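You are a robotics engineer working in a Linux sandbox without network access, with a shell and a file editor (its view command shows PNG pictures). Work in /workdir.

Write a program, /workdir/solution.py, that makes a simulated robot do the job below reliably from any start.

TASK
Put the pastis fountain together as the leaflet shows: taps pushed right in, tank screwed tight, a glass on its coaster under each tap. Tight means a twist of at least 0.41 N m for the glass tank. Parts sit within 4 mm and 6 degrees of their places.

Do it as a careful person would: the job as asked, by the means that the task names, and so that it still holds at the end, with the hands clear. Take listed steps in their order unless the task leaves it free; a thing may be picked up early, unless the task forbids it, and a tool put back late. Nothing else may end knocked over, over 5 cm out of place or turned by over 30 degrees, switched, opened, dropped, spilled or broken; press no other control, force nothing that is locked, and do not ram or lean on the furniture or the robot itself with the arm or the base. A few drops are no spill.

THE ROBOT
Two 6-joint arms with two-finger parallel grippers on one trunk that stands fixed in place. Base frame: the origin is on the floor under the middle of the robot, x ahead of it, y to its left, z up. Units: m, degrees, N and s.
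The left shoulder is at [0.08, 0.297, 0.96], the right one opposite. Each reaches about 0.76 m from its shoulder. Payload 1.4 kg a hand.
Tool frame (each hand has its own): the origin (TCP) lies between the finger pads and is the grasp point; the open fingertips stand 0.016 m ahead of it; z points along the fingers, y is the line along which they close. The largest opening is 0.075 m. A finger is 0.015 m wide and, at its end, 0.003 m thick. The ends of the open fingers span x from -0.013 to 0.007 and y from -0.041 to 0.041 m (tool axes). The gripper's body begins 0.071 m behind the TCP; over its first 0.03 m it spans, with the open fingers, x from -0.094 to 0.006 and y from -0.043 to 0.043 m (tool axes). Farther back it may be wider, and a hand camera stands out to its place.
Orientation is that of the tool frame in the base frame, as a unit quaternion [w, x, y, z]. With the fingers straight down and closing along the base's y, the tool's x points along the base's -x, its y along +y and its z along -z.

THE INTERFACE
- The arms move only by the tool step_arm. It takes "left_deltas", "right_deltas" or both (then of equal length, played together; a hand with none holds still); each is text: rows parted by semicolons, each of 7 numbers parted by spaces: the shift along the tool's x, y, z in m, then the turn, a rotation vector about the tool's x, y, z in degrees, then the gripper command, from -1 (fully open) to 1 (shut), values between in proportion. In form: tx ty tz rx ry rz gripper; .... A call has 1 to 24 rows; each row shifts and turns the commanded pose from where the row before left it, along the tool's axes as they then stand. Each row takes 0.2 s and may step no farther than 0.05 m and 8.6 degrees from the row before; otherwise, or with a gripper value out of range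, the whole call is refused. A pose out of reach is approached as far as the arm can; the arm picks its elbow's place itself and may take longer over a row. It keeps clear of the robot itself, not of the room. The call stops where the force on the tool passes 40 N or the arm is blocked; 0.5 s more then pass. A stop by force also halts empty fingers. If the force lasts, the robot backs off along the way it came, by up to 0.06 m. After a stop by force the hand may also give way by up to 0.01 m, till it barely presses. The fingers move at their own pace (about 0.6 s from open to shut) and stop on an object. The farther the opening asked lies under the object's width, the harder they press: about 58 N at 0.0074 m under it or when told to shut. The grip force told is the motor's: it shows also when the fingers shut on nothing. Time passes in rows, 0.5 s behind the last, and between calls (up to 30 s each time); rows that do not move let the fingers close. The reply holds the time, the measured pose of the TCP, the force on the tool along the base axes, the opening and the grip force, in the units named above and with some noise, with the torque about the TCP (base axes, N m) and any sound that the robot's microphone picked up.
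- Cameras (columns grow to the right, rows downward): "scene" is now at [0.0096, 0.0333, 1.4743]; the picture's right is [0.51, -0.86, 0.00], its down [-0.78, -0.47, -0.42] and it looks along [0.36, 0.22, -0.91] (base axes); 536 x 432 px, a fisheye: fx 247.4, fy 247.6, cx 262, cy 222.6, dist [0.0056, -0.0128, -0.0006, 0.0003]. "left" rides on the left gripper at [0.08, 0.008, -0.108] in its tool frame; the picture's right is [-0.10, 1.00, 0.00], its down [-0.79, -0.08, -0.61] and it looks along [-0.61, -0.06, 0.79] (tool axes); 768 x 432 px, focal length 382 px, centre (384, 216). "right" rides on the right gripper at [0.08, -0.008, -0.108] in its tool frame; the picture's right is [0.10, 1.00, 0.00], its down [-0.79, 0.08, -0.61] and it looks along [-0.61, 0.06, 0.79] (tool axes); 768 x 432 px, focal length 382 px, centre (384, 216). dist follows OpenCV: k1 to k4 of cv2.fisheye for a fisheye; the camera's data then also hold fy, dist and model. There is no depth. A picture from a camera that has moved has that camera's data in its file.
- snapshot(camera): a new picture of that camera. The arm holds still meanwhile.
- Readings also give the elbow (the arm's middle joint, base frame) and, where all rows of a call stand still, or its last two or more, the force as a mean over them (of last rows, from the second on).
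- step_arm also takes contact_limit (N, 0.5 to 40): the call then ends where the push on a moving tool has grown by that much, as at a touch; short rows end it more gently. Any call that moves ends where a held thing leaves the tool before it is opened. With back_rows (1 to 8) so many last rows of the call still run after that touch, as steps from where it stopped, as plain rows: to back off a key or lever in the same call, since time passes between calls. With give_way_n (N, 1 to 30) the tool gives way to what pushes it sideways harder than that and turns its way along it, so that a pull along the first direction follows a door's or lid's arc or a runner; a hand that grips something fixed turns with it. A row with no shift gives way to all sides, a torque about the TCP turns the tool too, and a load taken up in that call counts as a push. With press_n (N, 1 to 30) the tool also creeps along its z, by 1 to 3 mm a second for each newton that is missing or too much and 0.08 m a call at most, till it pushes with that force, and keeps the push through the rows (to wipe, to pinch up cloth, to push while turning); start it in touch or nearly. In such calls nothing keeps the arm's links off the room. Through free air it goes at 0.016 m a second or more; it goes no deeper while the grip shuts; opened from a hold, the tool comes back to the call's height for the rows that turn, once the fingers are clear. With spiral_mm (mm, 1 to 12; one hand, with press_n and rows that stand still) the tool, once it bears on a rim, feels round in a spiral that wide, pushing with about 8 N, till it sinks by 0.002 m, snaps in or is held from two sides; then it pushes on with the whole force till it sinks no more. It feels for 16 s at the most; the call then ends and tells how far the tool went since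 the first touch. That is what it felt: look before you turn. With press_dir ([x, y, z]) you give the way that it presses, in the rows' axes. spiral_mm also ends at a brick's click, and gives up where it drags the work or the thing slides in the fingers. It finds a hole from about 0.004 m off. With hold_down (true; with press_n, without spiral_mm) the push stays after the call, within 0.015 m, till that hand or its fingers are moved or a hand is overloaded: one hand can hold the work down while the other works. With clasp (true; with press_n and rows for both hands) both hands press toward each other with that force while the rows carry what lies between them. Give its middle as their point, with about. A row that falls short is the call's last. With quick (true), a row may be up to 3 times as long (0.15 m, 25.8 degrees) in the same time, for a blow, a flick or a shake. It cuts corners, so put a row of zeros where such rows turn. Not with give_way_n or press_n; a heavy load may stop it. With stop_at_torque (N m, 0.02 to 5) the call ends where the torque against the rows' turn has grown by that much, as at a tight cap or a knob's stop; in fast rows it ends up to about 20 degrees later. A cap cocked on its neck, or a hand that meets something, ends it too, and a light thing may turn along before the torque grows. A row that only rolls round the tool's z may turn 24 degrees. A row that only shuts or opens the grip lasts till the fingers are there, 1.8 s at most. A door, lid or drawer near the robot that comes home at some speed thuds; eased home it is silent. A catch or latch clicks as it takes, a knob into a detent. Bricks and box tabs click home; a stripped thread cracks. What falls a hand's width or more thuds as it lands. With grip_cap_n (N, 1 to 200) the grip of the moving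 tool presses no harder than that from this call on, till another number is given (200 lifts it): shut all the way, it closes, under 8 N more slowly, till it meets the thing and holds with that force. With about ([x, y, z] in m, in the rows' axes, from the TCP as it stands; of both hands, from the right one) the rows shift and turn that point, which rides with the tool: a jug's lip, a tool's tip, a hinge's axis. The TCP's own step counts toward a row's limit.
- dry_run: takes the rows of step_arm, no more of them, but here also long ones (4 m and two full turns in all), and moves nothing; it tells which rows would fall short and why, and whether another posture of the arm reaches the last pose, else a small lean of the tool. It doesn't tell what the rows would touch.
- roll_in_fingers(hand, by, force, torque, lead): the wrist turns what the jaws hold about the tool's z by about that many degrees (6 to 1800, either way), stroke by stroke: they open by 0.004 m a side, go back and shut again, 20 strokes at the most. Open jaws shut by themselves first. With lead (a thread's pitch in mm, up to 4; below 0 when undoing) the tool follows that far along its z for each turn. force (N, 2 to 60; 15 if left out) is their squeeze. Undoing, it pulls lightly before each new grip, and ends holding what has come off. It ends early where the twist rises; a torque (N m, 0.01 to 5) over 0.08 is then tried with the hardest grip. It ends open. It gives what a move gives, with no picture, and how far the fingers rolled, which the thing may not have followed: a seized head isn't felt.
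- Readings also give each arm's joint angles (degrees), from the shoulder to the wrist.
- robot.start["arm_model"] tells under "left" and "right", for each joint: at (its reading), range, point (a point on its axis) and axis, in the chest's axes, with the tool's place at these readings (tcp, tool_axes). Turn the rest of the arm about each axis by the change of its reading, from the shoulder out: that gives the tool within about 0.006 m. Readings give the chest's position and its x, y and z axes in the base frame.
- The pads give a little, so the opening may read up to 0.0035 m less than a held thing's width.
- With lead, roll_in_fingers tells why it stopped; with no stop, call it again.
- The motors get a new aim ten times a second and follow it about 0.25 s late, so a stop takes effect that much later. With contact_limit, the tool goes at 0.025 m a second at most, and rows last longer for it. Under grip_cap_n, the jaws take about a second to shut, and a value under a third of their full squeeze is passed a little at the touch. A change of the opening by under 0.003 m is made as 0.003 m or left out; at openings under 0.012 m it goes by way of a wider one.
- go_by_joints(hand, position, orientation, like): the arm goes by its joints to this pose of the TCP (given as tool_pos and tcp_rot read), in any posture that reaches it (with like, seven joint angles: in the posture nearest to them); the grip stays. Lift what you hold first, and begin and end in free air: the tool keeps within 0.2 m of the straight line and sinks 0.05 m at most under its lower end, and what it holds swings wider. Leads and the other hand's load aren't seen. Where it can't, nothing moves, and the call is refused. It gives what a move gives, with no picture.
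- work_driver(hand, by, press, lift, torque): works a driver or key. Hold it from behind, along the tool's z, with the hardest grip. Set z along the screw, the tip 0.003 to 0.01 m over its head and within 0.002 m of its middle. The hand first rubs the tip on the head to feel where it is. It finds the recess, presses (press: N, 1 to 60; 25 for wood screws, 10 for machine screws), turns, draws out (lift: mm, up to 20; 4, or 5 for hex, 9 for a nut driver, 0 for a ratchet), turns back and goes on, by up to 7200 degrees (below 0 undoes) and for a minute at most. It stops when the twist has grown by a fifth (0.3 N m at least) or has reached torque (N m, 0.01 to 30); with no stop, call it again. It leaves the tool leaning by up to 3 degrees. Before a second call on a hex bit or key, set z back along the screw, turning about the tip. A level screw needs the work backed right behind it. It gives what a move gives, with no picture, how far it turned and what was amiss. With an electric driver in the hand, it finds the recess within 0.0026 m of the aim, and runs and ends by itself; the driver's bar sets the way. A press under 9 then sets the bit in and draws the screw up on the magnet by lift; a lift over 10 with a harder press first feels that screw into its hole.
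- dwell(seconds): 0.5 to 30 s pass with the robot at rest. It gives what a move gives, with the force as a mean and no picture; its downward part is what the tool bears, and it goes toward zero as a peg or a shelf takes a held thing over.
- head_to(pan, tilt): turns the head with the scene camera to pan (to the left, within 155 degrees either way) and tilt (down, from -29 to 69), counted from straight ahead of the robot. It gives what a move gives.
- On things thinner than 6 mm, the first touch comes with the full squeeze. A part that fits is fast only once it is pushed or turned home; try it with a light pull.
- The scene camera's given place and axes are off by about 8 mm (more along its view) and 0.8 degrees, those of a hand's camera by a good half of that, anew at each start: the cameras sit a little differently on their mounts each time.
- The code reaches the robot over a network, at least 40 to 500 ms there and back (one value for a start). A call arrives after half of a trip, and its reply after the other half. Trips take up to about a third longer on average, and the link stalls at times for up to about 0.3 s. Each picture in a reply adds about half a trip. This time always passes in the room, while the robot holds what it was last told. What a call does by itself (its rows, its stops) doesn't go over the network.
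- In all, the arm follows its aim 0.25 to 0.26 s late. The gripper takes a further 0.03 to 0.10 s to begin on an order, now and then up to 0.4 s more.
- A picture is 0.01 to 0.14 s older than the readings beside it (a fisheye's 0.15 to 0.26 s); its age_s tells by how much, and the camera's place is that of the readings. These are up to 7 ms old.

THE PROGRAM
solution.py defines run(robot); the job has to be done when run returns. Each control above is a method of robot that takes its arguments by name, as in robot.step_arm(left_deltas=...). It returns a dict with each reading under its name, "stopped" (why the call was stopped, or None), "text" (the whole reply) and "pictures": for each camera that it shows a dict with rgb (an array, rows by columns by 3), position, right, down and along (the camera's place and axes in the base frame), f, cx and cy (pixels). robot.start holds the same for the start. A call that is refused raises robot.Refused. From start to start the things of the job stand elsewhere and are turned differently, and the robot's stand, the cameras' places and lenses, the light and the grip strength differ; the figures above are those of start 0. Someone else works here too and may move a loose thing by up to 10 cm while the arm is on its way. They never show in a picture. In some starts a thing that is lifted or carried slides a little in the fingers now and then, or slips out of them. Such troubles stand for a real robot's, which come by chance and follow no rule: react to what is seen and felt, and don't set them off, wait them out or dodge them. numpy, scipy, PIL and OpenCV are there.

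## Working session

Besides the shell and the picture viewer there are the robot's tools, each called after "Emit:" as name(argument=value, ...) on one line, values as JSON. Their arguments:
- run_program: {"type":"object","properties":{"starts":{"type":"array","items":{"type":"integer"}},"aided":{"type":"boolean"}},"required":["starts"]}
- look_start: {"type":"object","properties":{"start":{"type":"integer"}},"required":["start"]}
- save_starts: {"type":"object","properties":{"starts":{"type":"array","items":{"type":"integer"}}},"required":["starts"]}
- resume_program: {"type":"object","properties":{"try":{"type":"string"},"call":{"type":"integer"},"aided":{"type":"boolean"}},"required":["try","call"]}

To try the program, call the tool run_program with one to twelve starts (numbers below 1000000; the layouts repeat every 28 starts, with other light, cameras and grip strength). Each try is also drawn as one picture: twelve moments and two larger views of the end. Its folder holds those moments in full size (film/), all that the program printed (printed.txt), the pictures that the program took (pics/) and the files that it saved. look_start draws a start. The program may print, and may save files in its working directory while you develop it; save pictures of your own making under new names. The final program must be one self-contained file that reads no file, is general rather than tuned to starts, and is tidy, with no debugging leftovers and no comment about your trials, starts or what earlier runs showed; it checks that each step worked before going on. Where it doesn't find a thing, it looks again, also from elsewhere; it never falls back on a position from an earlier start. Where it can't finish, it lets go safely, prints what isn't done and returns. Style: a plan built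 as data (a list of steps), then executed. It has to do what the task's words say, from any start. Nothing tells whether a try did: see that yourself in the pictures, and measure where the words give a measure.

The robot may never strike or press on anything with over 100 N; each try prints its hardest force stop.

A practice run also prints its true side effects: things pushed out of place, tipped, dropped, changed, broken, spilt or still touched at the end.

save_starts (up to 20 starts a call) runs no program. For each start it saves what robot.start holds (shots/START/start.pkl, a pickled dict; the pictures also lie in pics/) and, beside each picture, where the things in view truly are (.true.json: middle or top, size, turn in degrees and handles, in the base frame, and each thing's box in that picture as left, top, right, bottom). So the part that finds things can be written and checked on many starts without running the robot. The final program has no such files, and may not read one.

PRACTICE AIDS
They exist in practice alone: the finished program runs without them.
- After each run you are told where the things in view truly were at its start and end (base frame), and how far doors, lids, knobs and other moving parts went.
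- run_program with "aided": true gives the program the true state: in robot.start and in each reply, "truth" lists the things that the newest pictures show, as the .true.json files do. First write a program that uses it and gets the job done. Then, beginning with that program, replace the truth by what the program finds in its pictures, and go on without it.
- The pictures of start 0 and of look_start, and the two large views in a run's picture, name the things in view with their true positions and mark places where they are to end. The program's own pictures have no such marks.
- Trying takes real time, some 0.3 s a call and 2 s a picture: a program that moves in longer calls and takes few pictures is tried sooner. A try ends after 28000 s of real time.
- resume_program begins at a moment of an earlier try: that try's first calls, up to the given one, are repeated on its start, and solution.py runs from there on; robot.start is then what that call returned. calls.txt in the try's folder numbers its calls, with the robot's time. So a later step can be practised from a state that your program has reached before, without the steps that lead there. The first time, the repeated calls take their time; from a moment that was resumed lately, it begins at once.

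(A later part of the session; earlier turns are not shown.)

```bash
cd /workdir && cat src/p3_shapes.py src/p4_parts.py
```

```text
# ---------------------------------------------------------------- solids, given in millimetres

SPACING = 0.0016  # between the points of an outline
CREASE = np.cos(np.radians(33))


def along_lines(starts, ends):
    """Evenly spaced points on straight lines, with their directions and the line that each lies on."""
    counts = np.maximum(np.round(np.linalg.norm(ends - starts, axis=1) / SPACING).astype(int), 1)
    line = np.repeat(np.arange(len(counts)), counts)
    share = (np.arange(len(line)) - (np.cumsum(counts) - counts)[line] + 0.5) / counts[line]
    return starts[line] + share[:, None] * (ends - starts)[line], unit(ends - starts)[line], line


class Lathe:
    """A solid of revolution. Its closed profile of (radius, height) corners runs outward first, then upward."""

    def __init__(self, profile, frame=np.eye(4), clear=False):
        self.frame, self.clear = frame, clear
        self.corners = np.array(profile, float) / 1000
        self.sides = np.roll(self.corners, -1, 0) - self.corners
        self.normals = unit(self.sides[:, ::-1] * [1, -1])
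        self.walls = ConvexHull(np.vstack([self.corners, self.corners * [-1, 1]])).equations
        counts = np.round(2 * np.pi * self.corners[:, 0] / SPACING).astype(int)
        self.ring = np.repeat(np.arange(len(counts)), counts)
        angles = np.concatenate([np.linspace(0, 2 * np.pi, count, endpoint=False) for count in counts])
        self.outward = np.c_[np.cos(angles), np.sin(angles), 0 * angles]

    @staticmethod
    def swept(flat, outward):
        return flat[:, :1] * outward + flat[:, 1:] * UP

    def outline(self, eye):
        """Points, directions and outward normals of the rims and silhouettes that face an eye."""
        points = self.swept(self.corners[self.ring], self.outward)
        before, after = (self.swept(self.normals[self.ring - back], self.outward) for back in (1, 0))
        facing = [((eye - points) * normal).sum(1) > 0 for normal in (before, after)]
        sharp = (before * after).sum(1) < CREASE
        shown = (facing[0] != facing[1]) | (sharp & (facing[0] | self.clear))
        found = [(points[shown], np.cross(UP, self.outward[shown]), unit(before + after)[shown])]
        with np.errstate(divide="ignore", invalid="ignore"):
            cosine = (self.corners[:, 0] - self.normals[:, 1] / self.normals[:, 0] * (eye[2] - self.corners[:, 1]))
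            cosine /= np.hypot(*eye[:2])
        for sign in (1, -1):
            own = np.flatnonzero((abs(cosine) < 1) & (self.corners[:, 0] + self.sides[:, 0] / 2 > 0))
            angles = np.arctan2(eye[1], eye[0]) + sign * np.arccos(cosine[own])
            outward = np.c_[np.cos(angles), np.sin(angles), 0 * angles]
            points, directions, line = along_lines(self.swept(self.corners[own], outward),
                                                   self.swept((self.corners + self.sides)[own], outward))
            found.append((points, directions, self.swept(self.normals[own], outward)[line]))
        return [np.vstack(column) for column in zip(*found)]

    def hides(self, points, eye):
        """Whether the solid lies between each point and the eye."""
        ray = eye - points
        (radius, height), (out, up) = self.corners.T[..., None], self.sides.T[..., None]
        up = np.where(abs(up) < 1e-6, 1e-6, up)
        start, growth = radius + out / up * (points[:, 2] - height), out / up * ray[:, 2]
        a = (ray[:, :2] ** 2).sum(1) - growth ** 2
        b = (ray[:, :2] * points[:, :2]).sum(1) - start * growth
        square = b ** 2 - a * ((points[:, :2] ** 2).sum(1) - start ** 2)
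        share = (-b + np.array([-1, 1])[:, None, None] * np.sqrt(np.maximum(square, 0))) / a
        level = (points[:, 2] + share * ray[:, 2] - height) / up
        return ((square > 0) & (share > 0) & (share < 1) & (level > 0) & (level < 1)).any((0, 1))

    def gap(self, points):
        """About how far points lie outside the solid, its hollows filled."""
        flat = np.stack([np.hypot(points[..., 0], points[..., 1]), points[..., 2]], -1)
        return (flat @ self.walls[:, :2].T + self.walls[:, 2]).max(-1)


class Hull:
    """A convex solid, from its corners."""

    def __init__(self, corners, frame=np.eye(4), clear=False):
        self.frame, self.clear = frame, clear
        self.corners = np.array(corners, float) / 1000
        hull = ConvexHull(self.corners)
        self.walls = np.unique(hull.equations.round(7), axis=0)
        face, corner = np.nonzero(hull.neighbors > np.arange(len(hull.simplices))[:, None])
        normals = np.stack([hull.equations[face, :3], hull.equations[hull.neighbors[face, corner], :3]], 1)
        ends = np.stack([hull.simplices[face, corner - 1], hull.simplices[face, corner - 2]], 1)
        bent = normals.prod(1).sum(1) < 0.99999
        self.points, self.directions, line = along_lines(*self.corners[ends[bent].T])
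        self.normals = normals[bent][line]

    def outline(self, eye):
        facing = ((eye - self.points)[:, None] * self.normals).sum(2) > 0
        shown = (facing[:, 0] != facing[:, 1]) | (facing[:, 0] & (self.normals.prod(1).sum(1) < CREASE))
        return self.points[shown], self.directions[shown], unit(self.normals[shown].sum(1))

    def hides(self, points, eye):
        near, far = (place @ self.walls[:, :3].T + self.walls[:, 3] for place in (points, eye))
        share = near / np.where(near == far, 1e-12, near - far)
        return np.where(near >= far, share, 0).max(1, initial=0) < np.where(near < far, share, 1).min(1, initial=1)

    def gap(self, points):
        return (points @ self.walls[:, :3].T + self.walls[:, 3]).max(-1)


def rod(radius, low, high, frame=np.eye(4)):
    return Lathe([(0, low), (radius, low), (radius, high), (0, high)], frame)


def box(xs, ys, zs, frame=np.eye(4)):
    return Hull(list(itertools.product(xs, ys, zs)), frame)


def outline(solids, eye):
    """Points and directions of the edges of solids that an eye sees."""
    found = []
    for solid in solids:
        points, directions, normals = solid.outline(carry(inverse(solid.frame), eye))
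        found.append((carry(solid.frame, points), directions @ solid.frame[:3, :3].T, normals @ solid.frame[:3, :3].T))
    points, directions, normals = (np.vstack(column) for column in zip(*found))
    shown = ~hidden(solids, points + 0.0003 * normals, eye)
    return points[shown], directions[shown]


def hidden(solids, points, eye):
    result = np.zeros(len(points), bool)
    for solid in solids:
        if not solid.clear:
            back = inverse(solid.frame)
            result |= solid.hides(carry(back, points), carry(back, eye))
    return result


def gap(solids, points):
    return np.min([solid.gap(carry(inverse(solid.frame), points)) for solid in solids], 0)


def moved(solids, frame):
    copies = [copy.copy(solid) for solid in solids]
    for solid in copies:
        solid.frame = frame @ solid.frame
    return copies


# ---------------------------------------------------------------- the shapes of the hand and the parts

# a finger's corners in the tool frame; y counts outward from half the opening
BLADE = [(6.5, -0.8, 12.2), (6.5, 2, 12.2), (-5.9, 0.1, 13.7), (-5.9, 2, 13.7), (8.6, 2.2, -56), (6, 14, -56),
         (-67.9, 3.4, -56), (-67.9, 9.4, -56), (-21.6, 0.3, -4), (-21.6, 3.3, -4)]
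WEDGE = [(7.4, 4.9, -11), (6.4, 2.4, -11), (-26, 3.9, -11), (7.7, 23.2, -56), (7.7, 4, -56), (-58, 14.5, -56),
         (-58, 6, -56)]


@functools.lru_cache(64)
def finger_solids(width):
    return [Hull(np.array(corners) * [1, side, 1] + [0, side * width * 500, 0])
            for corners in (BLADE, WEDGE) for side in (1, -1)]


@functools.lru_cache(64)
def hand_screens(hand, width):
    """Solids a little larger than what the hand hides from its camera."""
    half = width * 500
    grown = [Hull([np.add(corner, step) * [1, side, 1] + [0, side * half, 0] for corner in corners
                   for step in ((0.7, 0.7, 0.7), (-0.7, -0.7, 0.7))]) for corners in (BLADE, WEDGE) for side in (1, -1)]
    roots = [box((-90, 9), (side * (half + 1), side * (half + 26)), (-75, -55)) for side in (1, -1)]
    return grown + roots + [box((-90, 9), (SIDE[hand] * (half - 37), SIDE[hand] * (half + 26)), (-90, -62))]


@functools.lru_cache(64)
def hand_balls(width):
    """Balls (x, y, z, radius) in the tool frame that fill the fingers, the gripper and its camera."""
    chains = [((4.7, 1.5, 14.4), (-4.3, 1.5, 14.4), 1.6, 1.6, 3), ((4.7, 2, 8), (4.5, 3, -11), 2, 3, 4),
              ((-8.5, 2, 8), (-25, 3, -11), 2, 3, 5), ((3.5, 4.5, -18), (-2, 13, -53), 4.5, 11, 5),
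              ((-29, 4, -18), (-56, 11, -52), 4, 9, 6), ((-4, 2.5, -3), (-27, 12, -50), 2.5, 10, 6),
              ((-3, 14, -62), (-84, 14, -62), 12, 11, 6)]
    finger = np.vstack([np.linspace((*start, first), (*end, last), count) for start, end, first, last, count in chains])
    balls = [(finger + [0, width * 500, 0, 0]) * [1, side, 1, 1] for side in (1, -1)]
    balls.append([(x, y, -82, 18) for x in np.linspace(-79, -9, 4) for y in np.linspace(-29, 29, 4)])
    balls.append([(-44, 0, -115, 33), (-44, 0, -140, 33), (-44, 0, -166, 40), (-80, 0, -105, 18)])
    balls.append([(84, 0, -113, 24), (58, 0, -120, 12), (35, 0, -124, 12), (10, 0, -128, 12)])
    return np.vstack(balls) / 1000


def squares(*levels):
    """The corners of a square bar along z, from (height, half width) pairs."""
    return [(x * half, y * half, z) for z, half in levels for x in (1, -1) for y in (1, -1)]


class Kind:
    """A kind of part. Its frame has z up; period is the turn about z after which it looks the same (0: any)."""

    def __init__(self, name, solids, mass, period=0, stand=(), rest=0.0):
        self.name, self.solids, self.mass, self.period = name, solids, mass, period
        self.stand, self.rest = list(stand), rest  # what it lies on at first, and how high above the board that is
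        eyes = np.vstack([np.eye(3), -np.eye(3)]) + 0.3
        points = np.vstack([outline(solids, eye)[0] for eye in eyes])
        self.points = points[np.unique(np.floor(points / 0.007), axis=0, return_index=True)[1]]
        self.middle = (points.min(0) + points.max(0)) / 2
        self.radius = np.linalg.norm(points - self.middle, axis=1).max()
        self.turns = np.array([turn_z(angle) for angle in range(0, 360, period or 15)])


ALONG_X = turn_y(90)
FOOT = Kind("foot", [
    box((-118, 118), (-51.7, 51.7), (0, 16)),
    Lathe([(0, 16), (26.8, 16), (26.8, 19.5), (14.9, 28), (7.7, 39.3), (0, 39.3)]),
    Lathe([(0, 38), (7.4, 38), (12.8, 56.8), (8.7, 85), (6.6, 111), (0, 111)]),
    Lathe([(0, 110), (6.2, 110), (12.8, 117.6), (12.8, 122), (0, 122)]),
    Hull(squares((121, 6), (136.6, 6), (139, 4.3))),
    *(Lathe([(31.9, 16), (34.1, 16), (34.1, 18), (31.9, 18)], shift(x)) for x in (-0.072, 0.072))], 1.15, 180)
COASTER = Kind("coaster", [Lathe([(0, 0), (29, 0), (29, 14), (26, 14), (24.2, 4), (0, 4)])], 0.03)
GLASS = Kind("glass", [
    Lathe([(0, 0), (21, 0), (28, 74), (0, 74)], clear=True), Lathe([(26.9, 62), (27.1, 62), (27.4, 67), (27.2, 67)]),
    Lathe([(0, 9.8), (19.3, 9.8), (0, 9.9)], clear=True)], 0.1)
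BLOCK = Kind("block", [
    box((-27.8, 27.8), (-13.8, 13.8), (0, 24)),
    Lathe([(0, 23), (15.5, 23), (15.5, 27), (8.8, 27), (8.8, 37.5), (7.1, 40), (0, 40)]),
    *(box((27 * side, 27.82 * side), (-4.4, 4.4), (7.6, 16.4)) for side in (1, -1))], 0.2, 180)
TAP = Kind("tap", [
    Hull(squares((-17, 2.8), (-15.4, 4.5), (0.5, 4.5)), ALONG_X),
    Lathe([(0, 0), (8, 0), (8, 3.2), (4.7, 3.2), (4.7, 37), (0, 37)], ALONG_X),
    Lathe([(0, -6), (7.8, -6), (8.5, 9.3), (2.9, 11.3), (2.9, 15), (0, 15)], shift(0.02)),
    Hull([(20 + x * (2.8 - cut[0]), y * (12.9 - cut[1]), 20.7 + z * (6.4 - cut[2])) for cut in 1.2 - 1.2 * np.eye(3)
          for x, y, z in itertools.product((1, -1), repeat=3)]),
    rod(3.5, 36, 43, ALONG_X), rod(3.5, -16.4, -0.5, shift(0.044))], 0.04, 360,
    [box((-15.7, -2), (4.9, 8.8), (-22, 3.5)), box((-15.7, -2), (-8.8, -4.9), (-22, 3.5)),
     box((30.2, 35), (-8.5, 8.5), (-22, -4.9))], 0.022)
SEAL = Kind("seal", [Lathe([(10.1, 0), (18.3, 0), (18.3, 5), (10.1, 5)])], 0.005, 0,
            [Lathe([(0, -10), (14, -10), (14, 0), (8, 0), (8, 6), (0, 6)])], 0.01)
TANK = Kind("tank", [
    Lathe([(0, 0), (17, 0), (17, 12), (20.3, 15), (0, 15)]),
    Lathe([(0, 11), (18, 11), (31.5, 20), (40.2, 30), (45.7, 42), (46.8, 52), (43.7, 63), (34.8, 74), (28.4, 85), (0, 85)],
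          clear=True),
    Lathe([(26.2, 85), (28.4, 85), (28.4, 100), (26.2, 100)])], 0.25)
SIEVE = Kind("sieve", [Lathe([(0, 0), (22, 0), (24.7, 4.5), (24.7, 29), (28.5, 29), (28.5, 43), (26.5, 43), (25, 40.5),
                              (25, 32), (21.5, 32), (21.5, 3), (0, 3)])], 0.05)
LID = Kind("lid", [
    Lathe([(0, 0), (23.4, 0), (23.4, 6.5), (29.5, 6.5), (29.5, 9.5), (15, 17), (3, 21), (0, 21)]),
    Lathe([(0, 20), (3, 20), (3, 26.7), (8.3, 26.7), (8.3, 37.7), (3.9, 42), (0, 42)])], 0.04)
BOARD = Kind("board", [box((-165, 165), (-440, 440), (-12, 0))], 0, 180)


class Grip:
    """A way to hold a part. The jaws close along the part's y axis turned by a heading, round a point on its x axis.

    Lengths are in mm: floor is how low on the part the fingertips go, depth where on the pads the part's upright
    axis crosses them. force is the squeeze in N.
    """

    def __init__(self, width, floor, depth, force, heading=0, x=0, leans=(0, 10, 20, 30, 38, 45, 52), penalty=0.0):
        self.width, self.force, self.leans, self.penalty = width / 1000, force, np.array(leans), penalty
        self.opening = min(self.width + 0.02, FULL_OPENING)
        self.pad = shift(z=depth / 1000)
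        heights = floor + (16 - depth) * np.cos(np.radians(leans)) + 5.5 * np.sin(np.radians(leans))
        self.tools = np.array([shift(x / 1000, 0, height / 1000) @ pointing(heading, lean) @ inverse(self.pad)
                               for height, lean in zip(heights, leans)])


GRIPS = {
    FOOT: [Grip(12, 124.5, 9, 200, heading) for heading in (0, 90)],
    COASTER: [Grip(58, 5, 11, 20)],
    GLASS: [Grip(55, 52, 3, 18)],
    BLOCK: [Grip(56, 6, 7, 40, 90), Grip(28, 6, 7, 40, 0, -19, penalty=1.5)],
    TAP: [Grip(5.6, 13, 10, 200, heading, 20) for heading in (90, -90)],
    SEAL: [Grip(37, -1.5, 13, 4)],
    TANK: [Grip(57, 87, 10, 30)],
    SIEVE: [Grip(57, 31.5, 10, 20)],
    LID: [Grip(16.6, 26, 9, 25)],
}
```

```bash
cd /workdir && cat src/p5_sight.py src/p6_calib.py
```

```text
# ---------------------------------------------------------------- pictures, and fitting shapes to their edges

COLOUR_MIX = np.array([[0.4, 0.4, 0.2], [0.8, 0, -0.8], [1.2, -1.2, 0]], np.float32)  # lightness and two hues


class View:
    """A picture of a hand camera, with the camera's true place."""

    def __init__(self, arm, picture):
        self.arm, self.joints, self.width = arm, arm.joints.copy(), arm.width
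        self.rgb = np.ascontiguousarray(picture["rgb"])
        self.focal, self.centre = picture["f"], np.array([picture["cx"], picture["cy"]]) - 0.5
        self.camera = arm.tool @ arm.mount

    @property
    def eye(self):
        return self.camera[:3, 3]

    @property
    def tool(self):
        return self.camera @ inverse(self.arm.mount)

    def project(self, points):
        local = carry(inverse(self.camera), points)
        return local[..., :2] / np.maximum(local[..., 2:], 0.01) * self.focal + self.centre

    def frames(self, pixels, margin=4):
        return ((pixels > margin) & (pixels < np.array(self.rgb.shape[1::-1]) - 1 - margin)).all(-1)

    def sees(self, points, screens=()):
        """Whether points lie in the picture, hidden neither by the hand nor by other solids."""
        hand = moved(hand_screens(self.arm.hand, self.width), self.tool)
        return self.frames(self.project(points)) & ~hidden(hand + list(screens), points, self.eye)

    def open_pixels(self):
        """A mask of the pixels that the hand does not cover."""
        mask = np.full(self.rgb.shape[:2], 255, np.uint8)
        for solid in moved(hand_screens(self.arm.hand, self.width), self.tool):
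            corners = self.project(carry(solid.frame, solid.corners)).astype(np.int32)
            cv2.fillConvexPoly(mask, cv2.convexHull(corners), 0)
        return mask

    def colours(self, pixels):
        flat = pixels.reshape(-1, pixels.shape[-2], 2).astype(np.float32)
        values = cv2.remap(self.rgb.astype(np.float32), flat, None, cv2.INTER_LINEAR, borderMode=cv2.BORDER_REPLICATE)
        return values.reshape(pixels.shape[:-1] + (3,))

    def edges_across(self, pixels, normals, reach):
        """Offsets and strengths (0 to 1) of the best edges that cross each normal within reach."""
        offsets = np.arange(-reach - 3, reach + 3.1, 0.5)
        sideways = np.array([-1.5, 0, 1.5])[:, None, None] * (normals[:, ::-1] * [1, -1])
        strips = self.colours((pixels + sideways)[:, :, None] + offsets[:, None] * normals[:, None])
        level = ndimage.uniform_filter1d(strips.mean((0, 3)), 9, axis=1) + 25
        strips = strips @ COLOUR_MIX.T
        across = np.linalg.norm(ndimage.gaussian_filter1d(strips.mean(0), 1.4, axis=1, order=1), axis=2) * 2
        along = np.linalg.norm(ndimage.gaussian_filter1d(strips[2] - strips[0], 1.4, axis=1), axis=2) / 3
        before, middle, after = across[:, 4:-6], across[:, 5:-5], across[:, 6:-4]
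        contrast = (np.maximum(across - 1.5 * along - 1, 0) / level)[:, 5:-5]
        strength = contrast ** 2 / (contrast ** 2 + 0.045 ** 2) * ((middle > before) & (middle >= after))
        places = offsets[5:-5] + 0.25 * (after - before) / np.maximum(2 * middle - before - after, 1e-6)
        best = np.argsort(-strength, axis=1)[:, :2 + int(reach / 2)]
        return np.take_along_axis(places, best, 1).clip(-99, 99), np.take_along_axis(strength, best, 1)

    def edge_map(self):
        """At half size and for eight directions: how clearly an edge runs that way nearby; NaN behind the hand."""
        smooth = cv2.GaussianBlur(self.rgb.astype(np.float32), (0, 0), 0.9)
        level = cv2.blur(smooth.mean(2), (5, 5)) + 25
        down, right = np.gradient(smooth @ COLOUR_MIX.T, axis=(0, 1))
        angles = np.linspace(0, np.pi, 8, endpoint=False, dtype=np.float32)
        across = np.stack([np.linalg.norm(np.cos(angle) * down - np.sin(angle) * right, axis=2) for angle in angles], 2)
        contrast = np.maximum(across - 1.5 * np.roll(across, 4, 2) - 1, 0) / level[..., None]
        strength = ndimage.maximum_filter(contrast ** 2 / (contrast ** 2 + 0.04 ** 2), (4, 4, 1))[::2, ::2]
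        strength = ndimage.gaussian_filter(strength, (1.1, 1.1, 0))
        strength -= 0.7 * ndimage.uniform_filter(strength.mean(2), 9)[..., None]
        strength[self.open_pixels()[::2, ::2] == 0] = np.nan
        strength[[0, -1]] = strength[:, [0, -1]] = np.nan
        return strength.astype(np.float16)


class Fit:
    """Where a shape was found. support is the share of its outline that lies on edges in the pictures."""

    def __init__(self, place, support=0.0, points=0, covariance=np.eye(6)):
        self.place, self.support, self.points, self.covariance = place, support, points, covariance


def sample_edges(solids, place, pivot, view, reach, screens, bare):
    """For the outline that a view shows: its shift per unit nudge about the pivot, and the edges near it."""
    points, directions = outline(solids, carry(inverse(place), view.eye))
    points, directions = carry(place, points), directions @ place[:3, :3].T
    pixels = view.project(points)
    tangents = view.project(points + SPACING * directions) - pixels
    lengths = np.linalg.norm(tangents, axis=1)
    kept = (view.frames(pixels) if bare else view.sees(points, screens)) & (lengths > 0.3)
    kept &= np.diff(np.floor(np.cumsum(np.minimum(lengths / 3, 1))), prepend=0) > 0
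    if kept.sum() < 8:
        return None
    points, pixels, normals = points[kept], pixels[kept], unit(tangents[kept, ::-1] * [1, -1])
    depth = (points - view.eye) @ view.camera[:3, 2]
    slope = np.c_[normals * view.focal, -(normals * (pixels - view.centre)).sum(1)] / depth[:, None]
    slope = slope @ view.camera[:3, :3].T
    slope = np.c_[slope @ pivot[:3, :3], np.radians(np.cross(points - pivot[:3, 3], slope)) @ pivot[:3, :3]]
    return (slope, normals, *view.edges_across(pixels, normals, reach))


def refine(solids, guess, views, spread, reach=8, pivot=None, screens=(), wobble=1.0, bare=False):
    """Fits a shape to the edges of pictures.

    spread is the guess's doubt along and about the pivot's axes (m and degrees), reach the first search
    distance in pixels and wobble the doubt of each camera's aim in pixels. screens may hide the shape.
    """
    pivot = guess if pivot is None else pivot
    random = np.random.default_rng(0)
    prior = np.r_[spread, np.full(2 * len(views), wobble if len(views) > 1 else 0.01)] ** -2.0
    values, place = np.zeros(len(prior)), guess
    for turn, reach in enumerate([reach, max(reach / 2, 3), 3]):
        blocks = []
        for index, view in enumerate(views):
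            own = pose((pivot @ nudge(values))[:3, 3], pivot[:3, :3])
            sample = sample_edges(solids, place, own, view, reach + (len(views) > 1), screens, bare)
            if sample:
                slope = np.zeros((len(sample[0]), len(prior)))
                slope[:, :6], slope[:, 6 + 2 * index:8 + 2 * index] = sample[:2]
                blocks.append((slope, sample[2] + (sample[0] @ values[:6])[:, None], sample[3]))
        if not blocks:
            return Fit(guess)
        slope, offsets, strengths = (np.vstack(column) for column in zip(*blocks))
        starts = values[None]
        if turn == 0:
            scatter = np.linalg.inv(slope[:, :6].T @ slope[:, :6] / len(slope) / (reach / 4) ** 2 + np.diag(prior[:6]))
            starts = np.zeros((int(1.5 * reach), len(prior)))
            starts[1:, :6] = random.normal(size=(len(starts) - 1, 6)) @ np.linalg.cholesky(scatter).T
        for width in np.geomspace(max(reach / 3.5, 1.3), 0.8, 9):
            misses = offsets - (starts @ slope.T)[..., None]
            pulls = strengths * np.exp(-0.5 * (misses / width) ** 2)
            total = pulls.sum(2)
            weights = total / (total + 0.25) / width ** 2 / 3
            normal = (slope.T * weights[:, None]) @ slope + np.diag(prior)
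            pull = (weights * (pulls * misses).sum(2) / (total + 1e-9)) @ slope - prior * starts
            starts = starts + 1.3 * np.linalg.solve(normal, pull[..., None])[..., 0]
        best = np.argmax(np.log(total + 0.25).sum(1) / 3 - 0.5 * starts ** 2 @ prior)
        values = starts[best]
        place = pivot @ nudge(values) @ inverse(pivot) @ guess
    return Fit(place, pulls[best].max(1).mean(), len(slope), np.linalg.inv(normal[best])[:6, :6])


# ---------------------------------------------------------------- calibration of joints and cameras from pictures

def fit_mount(views):
    """The error of a camera's given mount, from the open fingers' outline, with its information matrix."""
    view = copy.copy(views[0])
    view.rgb, view.camera = np.mean([own.rgb for own in views], 0), view.arm.given_mount
    fingers, spread = finger_solids(view.width), [0.004, 0.004, 0.007, 0.45, 0.45, 0.45]
    fit = max((refine(fingers, view.camera @ shift(z=depth) @ inverse(view.camera), [view], spread, 24, view.camera, bare=True)
               for depth in (-0.008, 0, 0.008)), key=lambda own: own.support)
    error = inverse(view.camera) @ inverse(fit.place) @ view.camera
    covariance = 4 * fit.covariance + np.diag([0.0003, 0.0003, 0.0004, 0.05, 0.05, 0.05]) ** 2
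    if fit.support < 0.25:
        return np.zeros(6), np.diag(np.power(spread, -2.0))
    return np.r_[error[:3, 3], spin_of(error)], np.linalg.inv(covariance)


def match_features(views):
    """Tracks of SIFT features, as arrays: view, track and picture point (in focal lengths) of each sighting."""
    sift = cv2.SIFT_create(1500, contrastThreshold=0.015, enable_precise_upscale=True)
    spots, looks = [], []
    for view in views:
        free = cv2.erode(view.open_pixels(), np.ones((15, 15)))
        keys, descriptors = sift.detectAndCompute(cv2.cvtColor(view.rgb, cv2.COLOR_RGB2GRAY), free)
        spots.append((np.array([key.pt for key in keys]).reshape(-1, 2) - view.centre) / view.focal)
        looks.append(np.sqrt(descriptors / descriptors.sum(1, keepdims=True)) if keys else np.zeros((0, 128)))
    first = np.cumsum([0] + [len(own) for own in spots])
    pairs = []
    for a, b in itertools.combinations(range(len(views)), 2):
        if views[a].camera[:3, 2] @ views[b].camera[:3, 2] < 0.5 or min(len(spots[a]), len(spots[b])) < 15:
            continue
        gaps = np.sqrt(np.maximum(2 - 2 * looks[a] @ looks[b].T, 0))
        best, (nearest, second) = gaps.argmin(1), np.partition(gaps, 1, axis=1)[:, :2].T
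        kept = np.flatnonzero((nearest < 0.75 * second) & (gaps.argmin(0)[best] == np.arange(len(best))))
        rays = [unit(np.insert(spots[k][own], 2, 1, axis=1) @ views[k].camera[:3, :3].T)
                for k, own in ((a, kept), (b, best[kept]))]
        plane = unit(np.cross(views[a].camera[:3, 3] - views[b].camera[:3, 3], rays[0]))
        kept = kept[abs((plane * rays[1]).sum(1)) < 0.25]
        if len(kept) >= 15:
            agree = cv2.findEssentialMat(spots[a][kept], spots[b][best[kept]], np.eye(3), cv2.RANSAC, 0.999, 0.003)[1]
            if agree is not None and agree.sum() >= 12:
                kept = kept[agree.ravel() > 0]
                pairs.append(np.array([first[a] + kept, first[b] + best[kept]]))
    if len(pairs) < len(views):
        raise Trouble("the pictures have too little in common to calibrate the arms")
    pairs = np.hstack(pairs)
    links = sparse.coo_matrix((np.ones(pairs.shape[1]), pairs), shape=(first[-1],) * 2)
    track = sparse.csgraph.connected_components(links, directed=False)[1]
    seen_in = np.repeat(np.arange(len(views)), np.diff(first))
    sightings = np.bincount(track)
    different = np.bincount(np.unique(track * len(views) + seen_in) // len(views))
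    kept = ((sightings >= 3) & (sightings == different))[track]
    return seen_in[kept], np.unique(track[kept], return_inverse=True)[1], np.vstack(spots)[kept]


def place_features(cameras, track, spots):
    """A first place for each tracked feature: the depth at which its rays agree best."""
    rays = unit(np.einsum("nij,nj->ni", cameras[:, :3, :3], np.insert(spots, 2, 1, axis=1)))
    gather = sparse.csr_matrix((1 / np.bincount(track)[track], (track, np.arange(len(track)))))
    places = np.array([gather @ (cameras[:, :3, 3] + depth * rays) for depth in np.geomspace(0.2, 5, 14)])
    agreement = [gather @ (unit(own[track] - cameras[:, :3, 3]) * rays).sum(1) for own in places]
    return places[np.argmax(agreement, 0), np.arange(places.shape[1])]


def calibrate(views, mounts):
    """Finds each arm's joint offsets, shift and camera mount by bundle adjustment; returns the features' places.

    mounts gives, by hand, the mount's error as the fingers' outline tells it, with its information matrix.
    Unknowns: six offsets, six mount errors and three shifts for each arm, then six joint plays for each view.
    """
    seen_in, track, spots = match_features(views)
    count, rows = len(views), np.repeat(np.arange(2 * len(track)), 9)
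    expected = np.zeros(30 + 6 * count)
    prior = np.diag(np.r_[np.tile([2.0, 1.5, 1.5, 3, 3, 4] + [1] * 9, 2), np.full(6 * count, 0.14)] ** -2)
    for first, hand in zip((0, 15), HANDS):
        mount = slice(first + 6, first + 12)
        expected[mount], prior[mount, mount] = mounts[hand]
        slope = np.mean([view.arm.told.jacobian(view.joints)[:3] for view in views if view.arm.hand == hand], 0)
        tool_error = np.c_[slope * np.radians(1), np.zeros((3, 6)), np.eye(3)] / 0.003
        prior[first:first + 15, first:first + 15] += tool_error.T @ tool_error
    values = expected.copy()

    def cameras_and_slopes():
        cameras, slopes = [], np.zeros((6 * count, len(values)))
        for index, view in enumerate(views):
            arm, first = view.arm, 15 * HANDS.index(view.arm.hand)
            play = slice(30 + 6 * index, 36 + 6 * index)
            arm.chain.offsets = values[first:first + 6].copy()
            arm.chain.base = arm.told.base + values[first + 12:first + 15]
            arm.mount = arm.given_mount @ nudge(values[first + 6:first + 12])
            joints = view.joints + values[play]
            camera = arm.chain.tool(joints) @ arm.mount
            own = slopes[6 * index:6 * index + 6]
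            own[:, first:first + 6] = own[:, play] = arm.chain.jacobian(joints, camera[:3, 3]) * np.radians(1)
            own[:, first + 6:first + 12] = np.kron(np.diag([1, np.radians(1)]), camera[:3, :3])
            own[:3, first + 12:first + 15] = np.eye(3)
            cameras.append(camera)
        return np.array(cameras), slopes

    places = place_features(cameras_and_slopes()[0][seen_in], track, spots)
    columns = np.c_[6 * seen_in[:, None] + np.arange(6), 6 * count + 3 * track[:, None] + np.arange(3)]
    for reach in np.r_[np.geomspace(30, 0.8, 24), [0.8] * 6]:
        cameras, slopes = cameras_and_slopes()
        rotations, levers = cameras[seen_in, :3, :3], places[track] - cameras[seen_in, :3, 3]
        local = np.einsum("nji,nj->ni", rotations, levers)
        depth = np.maximum(local[:, 2:], 0.03)
        misses = (local[:, :2] / depth - spots) * views[0].focal
        weights = 1 / np.sqrt(1 + (misses ** 2).sum(1) / reach ** 2) / max(0.5, reach / 3)
        by_place = np.concatenate([np.broadcast_to(np.eye(2), (len(track), 2, 2)), -(local[:, :2] / depth)[..., None]], 2)
        by_place = by_place @ rotations.transpose(0, 2, 1) * (views[0].focal * weights / depth[:, 0])[:, None, None]
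        blocks = np.concatenate([-by_place, np.cross(by_place, levers[:, None]), by_place], 2)
        jacobian = sparse.csr_matrix((blocks.ravel(), (rows, np.repeat(columns, 2, 0).ravel())))
        jacobian.resize(2 * len(track), 6 * count + places.size)
        by_view, by_point = jacobian[:, :6 * count], jacobian[:, 6 * count:]
        pull = (misses * weights[:, None]).ravel()
        own = (by_point.T @ by_point + 20 * sparse.eye(places.size)).tobsr((3, 3))
        own = sparse.bsr_matrix((np.linalg.inv(own.data), own.indices, own.indptr))
        mixed = by_view.T @ by_point
        normal = slopes.T @ (by_view.T @ by_view - mixed @ own @ mixed.T).toarray() @ slopes + prior
        gradient = slopes.T @ (by_view.T @ pull - mixed @ (own @ (by_point.T @ pull))) + prior @ (values - expected)
        step = -np.linalg.solve(normal, gradient)
        values += step
        places -= (own @ (by_point.T @ pull + mixed.T @ (slopes @ step))).reshape(-1, 3)
    for view, camera in zip(views, cameras_and_slopes()[0]):
        view.camera = camera
    if (np.linalg.norm(misses, axis=1) < 1.5).sum() < 15 * count:
        raise Trouble("the calibration does not fit the pictures")
    return places[np.bincount(track, np.linalg.norm(misses, axis=1)) < np.bincount(track)]


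# x, y, z, heading and lean of the left tool for the first look over the table; the right tool mirrors them
SURVEY = [(0.27, 0.42, 0.95, 5, -5), (0.34, 0.48, 0.95, 15, 0), (0.42, 0.45, 0.94, 80, 5), (0.45, 0.50, 0.94, 0, 10),
          (0.50, 0.40, 0.98, -45, 28), (0.36, 0.36, 1.0, -15, 45), (0.28, 0.33, 0.95, -15, 0), (0.44, 0.26, 0.95, 55, 8),
          (0.45, 0.20, 0.95, -80, 5), (0.58, 0.20, 0.96, -10, 40), (0.44, 0.10, 0.98, 20, 32), (0.46, 0.05, 0.95, -45, 18),
          (0.34, 0.05, 0.95, -10, 0), (0.32, 0.16, 1.02, -5, 28), (0.33, 0.24, 0.94, 0, -8)]
PARKED = (0.24, 0.50, 0.97, 45, 5)


def mirrored(hand, x, y, z, heading, lean):
    return shift(x, y * SIDE[hand], z) @ pointing(heading * SIDE[hand], lean)
```

```bash
cd /workdir && cat src/p6a_search.py src/p7_room.py src/p8_job.py dev/harness.py dev/e2.py dev/t14.py
```

```text
# ---------------------------------------------------------------- searching pictures for the parts

BOARD_HEIGHT = 0.742  # roughly; the pictures tell it better
BOARD_HALF, BOARD_THICKNESS = np.array([0.165, 0.44]), 0.012


@functools.lru_cache(4000)
def template(kind, on_stand, direction):
    """Some points, with their directions, of a kind's outline as it is seen from a direction."""
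    points, directions = outline(kind.solids + kind.stand * on_stand, kind.middle + 0.3 * unit(np.array(direction) + 0.01))
    some = np.linspace(0, len(points) - 1, 24 + int(600 * kind.radius)).astype(int)
    return np.insert(points[some], 3, 1, axis=1).T.astype(np.float32), directions[some].T.astype(np.float32)


def likeness(kind, on_stand, places, views):
    """A quick score, for each of many places, of how well a kind's outline falls on edges in the views."""
    total, weight = np.zeros(len(places)), np.zeros(len(places))
    middles = places[:, :3, :3] @ kind.middle + places[:, :3, 3]
    for view in views:
        near = np.linalg.norm(middles - view.eye, axis=1) < 0.47 + kind.radius
        inside = view.frames(view.project(middles), -kind.radius * 1000)
        own = np.flatnonzero(near & inside & ((middles - view.eye) @ view.camera[:3, 2] > 0.05))
        bearings = np.round(4.5 * unit(np.einsum("nji,nj->ni", places[own, :3, :3], view.eye - middles[own])))
        groups = bearings @ [1, 16, 256]
        lens = np.c_[np.eye(3, 2) * view.focal / 2, np.r_[view.centre / 2 + 0.5, 1]] @ inverse(view.camera)[:3]
        for first in np.unique(groups, return_index=True)[1]:
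            group = own[groups == groups[first]]
            points, directions = template(kind, on_stand, tuple(bearings[first]))
            matrices = (lens @ places[group]).astype(np.float32).transpose(1, 0, 2)
            (x, y, depth), (dx, dy, dz) = matrices @ points, matrices[..., :3] @ directions
            x, y = x / np.maximum(depth, 0.01), y / np.maximum(depth, 0.01)
            way = (np.arctan2(dy - y * dz, dx - x * dz) * np.float32(8 / np.pi) + 8.5).astype(int) & 7
            rows, columns = view.edge_map.shape[:2]
            values = view.edge_map[y.clip(0, rows - 1).astype(int), x.clip(0, columns - 1).astype(int), way].astype(np.float32)
            total[group] += np.nansum(values, 1) / values.shape[1]
            weight[group] += np.isfinite(values).mean(1)
    return total / (weight + 0.5)


def grid(xs, ys, step):
    return np.stack(np.meshgrid(np.arange(*xs, step), np.arange(*ys, step)), -1).reshape(-1, 2)


def resting_places(kind, board, spots, stances):
    """Places with a kind's middle over spots of the board's plane: flat on board or table, or aslant on the edge."""
    beyond = np.sign(spots) * np.maximum(abs(spots) - BOARD_HALF + 0.025, 0)
    slants = [(np.eye(3), np.ones(len(spots), bool))]
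    for heading, tilt in itertools.product(np.radians(range(0, 360, 45)), (15, 22, 29) if kind.radius < 0.08 else ()):
        outward = np.array([np.cos(heading), np.sin(heading), 0])
        slants.append((spin(tilt * np.cross(UP, outward)), (unit(beyond) @ outward[:2] > 0.9) & (abs(beyond).max(1) < 0.05)))
    found = []
    for stance, (slant, own) in itertools.product(stances, slants):
        rotation = slant @ stance[:3, :3]
        points = (kind.points - kind.middle) @ rotation.T
        points = points[points[:, 2] < points[:, 2].min() + BOARD_THICKNESS + 0.002]
        over = (abs(spots[own, None] + points[:, :2]) < BOARD_HALF).all(2)
        on_board = np.where(over, -points[:, 2], -1).max(1)
        on_table = -points[:, 2].min() - BOARD_THICKNESS
        if slant[2, 2] == 1:
            stable = (abs(spots[own]) < BOARD_HALF + 0.003).all(1) | (on_board < on_table)
        else:
            stable = abs(on_board - on_table) < 0.003
        places = np.tile(pose(rotation=rotation), (stable.sum(), 1, 1))
        places[:, :3, 3] = np.c_[spots[own], np.maximum(on_board, on_table)][stable] - rotation @ kind.middle
        found.append(places)
    return board @ np.vstack(found)


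def nearest_views(views, point, count=6):
    seeing = [view for view in views if view.frames(view.project(point), -10)]
    return sorted(seeing, key=lambda view: np.linalg.norm(view.eye - point) + 0.15 * ~view.sees(point[None])[0])[:count]


def best_fits(kind, on_stand, places, views, count, screens=()):
    """Exact fits at the most promising of many places."""
    scores = likeness(kind, on_stand, places, views)
    middles = places[:, :3, :3] @ kind.middle + places[:, :3, 3]
    fits = []
    while len(fits) < count and scores.max(initial=0) > 0.08:
        best = np.argmax(scores)
        slant = 5 if 8 < tilt_of(places[best]) < 172 else 1.2
        fit = refine(kind.solids + kind.stand * on_stand, places[best], nearest_views(views, middles[best]),
                     [0.004, 0.004, 0.003, slant, slant, 8], 10, pose(middles[best]), screens, 0.6)
        fit.score = scores[best]
        fits.append(fit)
        scores[np.linalg.norm(middles - middles[best], axis=1) < 0.012] = 0
    return fits


def find_board(views):
    places = [shift(x, y, BOARD_HEIGHT) @ turn_z(yaw) for x, y in grid((0.40, 0.66), (-0.1, 0.3), 0.005) for yaw in range(-4, 5)]
    guess = places[np.argmax(likeness(BOARD, False, np.array(places), views))]
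    return refine(BOARD.solids, guess, views, [0.005, 0.005, 0.003, 0.5, 0.5, 1], 10, wobble=0.6)


# ---------------------------------------------------------------- what stands where, and ways between it

class Thing:
    """A part and what is known of its place. While it is held, hold is its pose in the tool's frame."""

    def __init__(self, kind, place, on_stand=False):
        self.kind, self.place, self.on_stand = kind, place, on_stand
        self.hold = None

    @property
    def shape(self):
        return self.kind.solids + self.kind.stand * self.on_stand

    @property
    def solids(self):
        return moved(self.shape, self.place)


def arm_balls(arm, postures, width, load=None):
    """Centres (by posture) and radii of balls that fill the hand, the forearm and a load (kind, hold)."""
    points, _, tools = arm.chain.links(postures)
    balls = hand_balls(round(width, 3))
    if load:
        balls = np.vstack([balls, np.insert(carry(load[1], load[0].points), 3, 0, axis=1)])
    centres = balls[:, :3] @ tools[:, :3, :3].transpose(0, 2, 1) + tools[:, None, :3, 3]
    shares = np.linspace(0, 1, 7)[:, None]
    forearm = points[:, None, 2] * (1 - shares) + points[:, None, 3] * shares
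    return np.concatenate([centres, forearm, points[:, 4:5]], 1), np.r_[balls[:, 3], np.full(8, 0.045)]


class Room:
    """The things on the table, for planning the arms' ways."""

    def __init__(self, arms):
        self.arms, self.things, self.board = arms, [], None

    def clearance(self, arm, postures, width, load=None, skip=(), others=None):
        """The least gap (up to 3 cm) between an arm and its surroundings, by posture; the tips' gap counts threefold."""
        postures = np.atleast_2d(postures)
        result = np.full(len(postures), -1.0)
        usable = leeway(postures) > -3
        if not usable.any():
            return result
        centres, radii = arm_balls(arm, postures[usable], width, load)
        local = carry(inverse(self.board.place), centres)
        gaps = np.minimum(self.board.kind.solids[0].gap(local), local[..., 2] + 0.012)
        gaps = np.minimum(gaps, np.maximum(0.21 - local[..., 0] + 0.25 * local[..., 2], local[..., 2] - 0.27))
        gaps[:, :-8] = np.minimum(gaps[:, :-8], centres[:, :-8, 0] - 0.17)
        gaps = np.minimum(gaps - radii, 0.03)
        radii = np.broadcast_to(radii, gaps.shape)
        for thing in self.things if others is None else others:
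            if thing.hold is None and thing not in skip:
                reach = np.linalg.norm(centres - carry(thing.place, thing.kind.middle), axis=2) - radii
                near = reach < thing.kind.radius + 0.03
                if near.any():
                    gaps[near] = np.minimum(gaps[near], gap(thing.solids, centres[near]) - radii[near])
        other = self.arms[OTHER[arm.hand]]
        if other not in skip:
            places, sizes = arm_balls(other, other.joints[None], other.width)
            near = np.linalg.norm(centres - places[0, :-8].mean(0), axis=2) < 0.35
            apart = np.linalg.norm(centres[near][:, None] - places[0], axis=2) - sizes
            gaps[near] = np.minimum(gaps[near], apart.min(1) - radii[near])
        tips = np.flatnonzero(hand_balls(round(width, 3))[:, 2] > -0.01)
        gaps[:, tips] *= 3
        result[usable] = gaps.min(1)
        return result

    def way(self, arm, goal, skip=()):
        """Postures from where the arm stands to a goal posture, clear of everything."""
        load = arm.load and (arm.load.kind, arm.load.hold)
        ends = np.array([arm.joints, goal])
        room = np.minimum(self.clearance(arm, ends, arm.width, load, skip) - 0.002, 0.012)
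        random, tools = np.random.default_rng(0), arm.chain.tool(ends)
        routes = [ends]
        for index in range(400):
            height = random.uniform(0.01, min(0.04 + index / 500, 0.3))
            aside = random.normal(size=2) * min(index / 2000, 0.08)
            turn = nudge(np.r_[0, 0, 0, random.normal(size=3) * min(index / 10, 15)])
            vias = [shift(*aside, max(height + tools[:, 2, 3].min() - own[2, 3], 0)) @ own @ turn
                    for own in (blend(*tools, share) for share in [(0.5,), (0.1, 0.9), (0, 0.7), (0.3, 1)][index % 4])]
            routes.append(np.vstack([ends[:1], arm.chain.solve(np.array(vias)), ends[1:]]))
        routes = [route for route in routes if leeway(route[1:-1]).min(initial=9) > 2]
        for route in sorted(routes, key=lambda own: strides(arm, own).sum()):
            postures = spread_over(arm, route, np.linspace(0, 1, int(strides(arm, route).sum() * 4) + 3))
            travelled = np.linspace(0, strides(arm, route).sum(), len(postures)) * 0.003
            needed = np.minimum(np.minimum(room[0] + travelled, room[1] + travelled[::-1]), 0.012)
            if all((self.clearance(arm, postures[part], arm.width, load, skip) >= needed[part]).all()
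                   for part in (slice(3, None, 6), slice(None))):
                return spread_over(arm, route, eased(int(strides(arm, route).sum() + 2.5)))
        raise Trouble(f"there is no clear way for the {arm.hand} arm")


def strides(arm, route):
    """The length of each leg of a route, in rows of a brisk move."""
    shifts = np.linalg.norm(np.diff(arm.chain.tool(route)[:, :3, 3], axis=0), axis=1)
    return np.maximum(shifts / 0.028, np.linalg.norm(np.diff(route, axis=0), axis=1) / 7.5) + 1e-6


def spread_over(arm, route, shares):
    marks = np.r_[0, np.cumsum(strides(arm, route))]
    return np.array([np.interp(shares * marks[-1], marks, column) for column in route.T]).T


# ---------------------------------------------------------------- taking and placing

def hold_costs(room, arm, tools, grip, rise, skip=()):
    """How awkward it is to stand at tool poses, to come there along the fingers and to rise from there."""
    shape, tools = tools.shape[:-2], tools.reshape(-1, 4, 4)
    postures = arm.chain.solve(np.array([tools, tools @ shift(z=-0.03), shift(z=rise) @ tools]))
    free = leeway(postures).min(0)
    room_left = np.full(len(tools), -1.0)
    usable = free > 2
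    if usable.any():
        room_left[usable] = room.clearance(arm, postures[:, usable].reshape(-1, 6), grip.opening, skip=skip).reshape(3, -1).min(0)
    costs = 0.008 / np.maximum(room_left, 1e-4) + 8 / np.maximum(free, 1) + (postures[0, :, 4] - 90) ** 2 / 50 ** 2 + (postures[0, :, 5] / 110) ** 2
    return np.where(room_left > 0.002, costs, np.inf).reshape(shape)


def best_hold(room, thing, seat, rise, hands=HANDS):
    """The cheapest way to take a thing and to put it on a seat: cost, arm, grip and the tool in the thing's frame."""
    options = []
    turns = thing.kind.turns[:, None]
    for arm in (room.arms[hand] for hand in hands):
        other = room.arms[OTHER[arm.hand]]
        for grip in GRIPS[thing.kind]:
            taking = hold_costs(room, arm, thing.place @ turns @ grip.tools, grip, 0.03, [other])
            putting = hold_costs(room, arm, seat @ turns @ grip.tools, grip, rise, [thing, other])
            costs = taking.min(0) + putting.min(0) + grip.penalty + ((grip.leans - 22) / 25) ** 2
            lean = np.argmin(costs)
            options.append((costs[lean], arm, grip, turns[np.argmin(taking[:, lean]), 0] @ grip.tools[lean]))
    return min(options, key=lambda option: option[0])
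"""Development harness: loads src as module 'sol', logs calls, saves and restores checkpoints."""
import sys,glob,pickle,os,time,types,traceback,io
import numpy as np
sol=types.ModuleType('sol');sys.modules['sol']=sol
SRC=os.environ.get('SRC','/workdir/src')
for _f in sorted(glob.glob(SRC+'/p*.py')): exec(compile(open(_f).read(),_f,'exec'),sol.__dict__)
np.set_printoptions(precision=2,suppress=True,linewidth=170)
def key(r): return '%.2f_'%r.get('clock',-1)+'_'.join('%.1f'%x for h in('left','right') for x in r.get(h+'_joint angles',[]))
class Logged:
    def __init__(s,robot):
        s._r=robot;s.start=robot.start;s.Refused=robot.Refused;s.log=[('start',{},robot.start)];s.base=0;s.truth=robot.start.get('truth');s.last=robot.start
    def __getattr__(s,n):
        if n.startswith('__'): raise AttributeError(n)
        def f(**k):
            r=getattr(s._r,n)(**k);s.log.append((n,k,{**r,'pictures':{c:{**p,'rgb':None if not s.keep else p['rgb']} for c,p in r['pictures'].items()}}));s.truth=r.get('truth') or s.truth;s.last=r;return r
        return f
    keep=False
    @property
    def n(s): return s.base+len(s.log)-1
    def save(s): pickle.dump(s.log,open('log.pkl','wb'))
def dump(obj,f,r=None):
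    class P(pickle.Pickler):
        def persistent_id(s,o):
            if isinstance(o,sol.Kind): return o.name.upper()
            if isinstance(o,Logged): return 'robot'
    P(open(f,'wb')).dump(obj)
def undump(f,r=None):
    class U(pickle.Unpickler):
        def persistent_load(s,i): return r if i=='robot' else getattr(sol,i)
    return U(open(f,'rb')).load()
def checkpoint(r,state,name=''):
    if 'left_joint angles' not in r.last: r.dwell(seconds=.5)
    dump((r.n,state),'/workdir/dev/ck/'+key(r.last)+'.pkl');print('CHECKPOINT',name,'call',r.n)
def restore(r):
    f='/workdir/dev/ck/'+key(r.start)+'.pkl'
    if r.start.get('clock') and os.path.exists(f):
        r.base,state=undump(f,r);return state
import sys;sys.path.insert(0,'/workdir/dev')
from x1 import *
import json,cv2
_src=open('/workdir/dev/env.py').read();exec(_src[_src.index('def truth'):])
def survey(run):
    return undump(f'/workdir/runs/{run}/survey.pkl')
RUNS=['018_start%d'%s for s in(3,7,13,15,22,25)]+['010_start23']
from e2 import *
for run in [RUNS[int(i)] for i in sys.argv[1].split(',')]:
    V,T,P=survey(run);t0=time.time();[v.edge_map for v in V];print(run,'maps %.1f'%(time.time()-t0))
    b=find_board(V);tb=[t for t in T if t['name']=='yellow parts board'][0];print('board %.2f'%b.support,(b.place[:3,3]-[*tb['centre'][:2],.742])*1000,spin_of(b.place),tb['yaw'],'%.1f'%(time.time()-t0))
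    B=b.place
    for k in (FOOT,COASTER,GLASS,BLOCK,TAP,SEAL,TANK,SIEVE,LID):
        t0=time.time();st=bool(k.stand);G=grid((-.215,.19),(-.5,.5),.005 if k is not FOOT else .006)
        if k is FOOT: G=G[(abs(G)<[.13,.2]).all(1)]
        S=[turn_z(a) for a in range(0,k.period or 1,5 if k is FOOT else 15)] if k is not TAP else [turn_z(-90)]
        if st: pl=np.array([B@shift(*g,k.rest)@S[0] for g in G])
        else: pl=resting_places(k,B,G,S)
        t1=time.time();F=best_fits(k,st,pl,V,5);C=np.array([t['centre'] for t in T if NAMES.get(t['name']) is k])
        out=[]
        for f in F:
            d=np.linalg.norm(C-carry(f.place,k.middle),axis=1).min()*1000;out.append('%s%.2f/%.2f %3.0f'%('*' if d<9 else ' ',f.score,f.support,d)+(' T%d'%tilt_of(f.place) if tilt_of(f.place)>5 else ''))
        print('%-8s %6d %.1f %.1f'%(k.name,len(pl),t1-t0,time.time()-t1),' |'.join(out))
```

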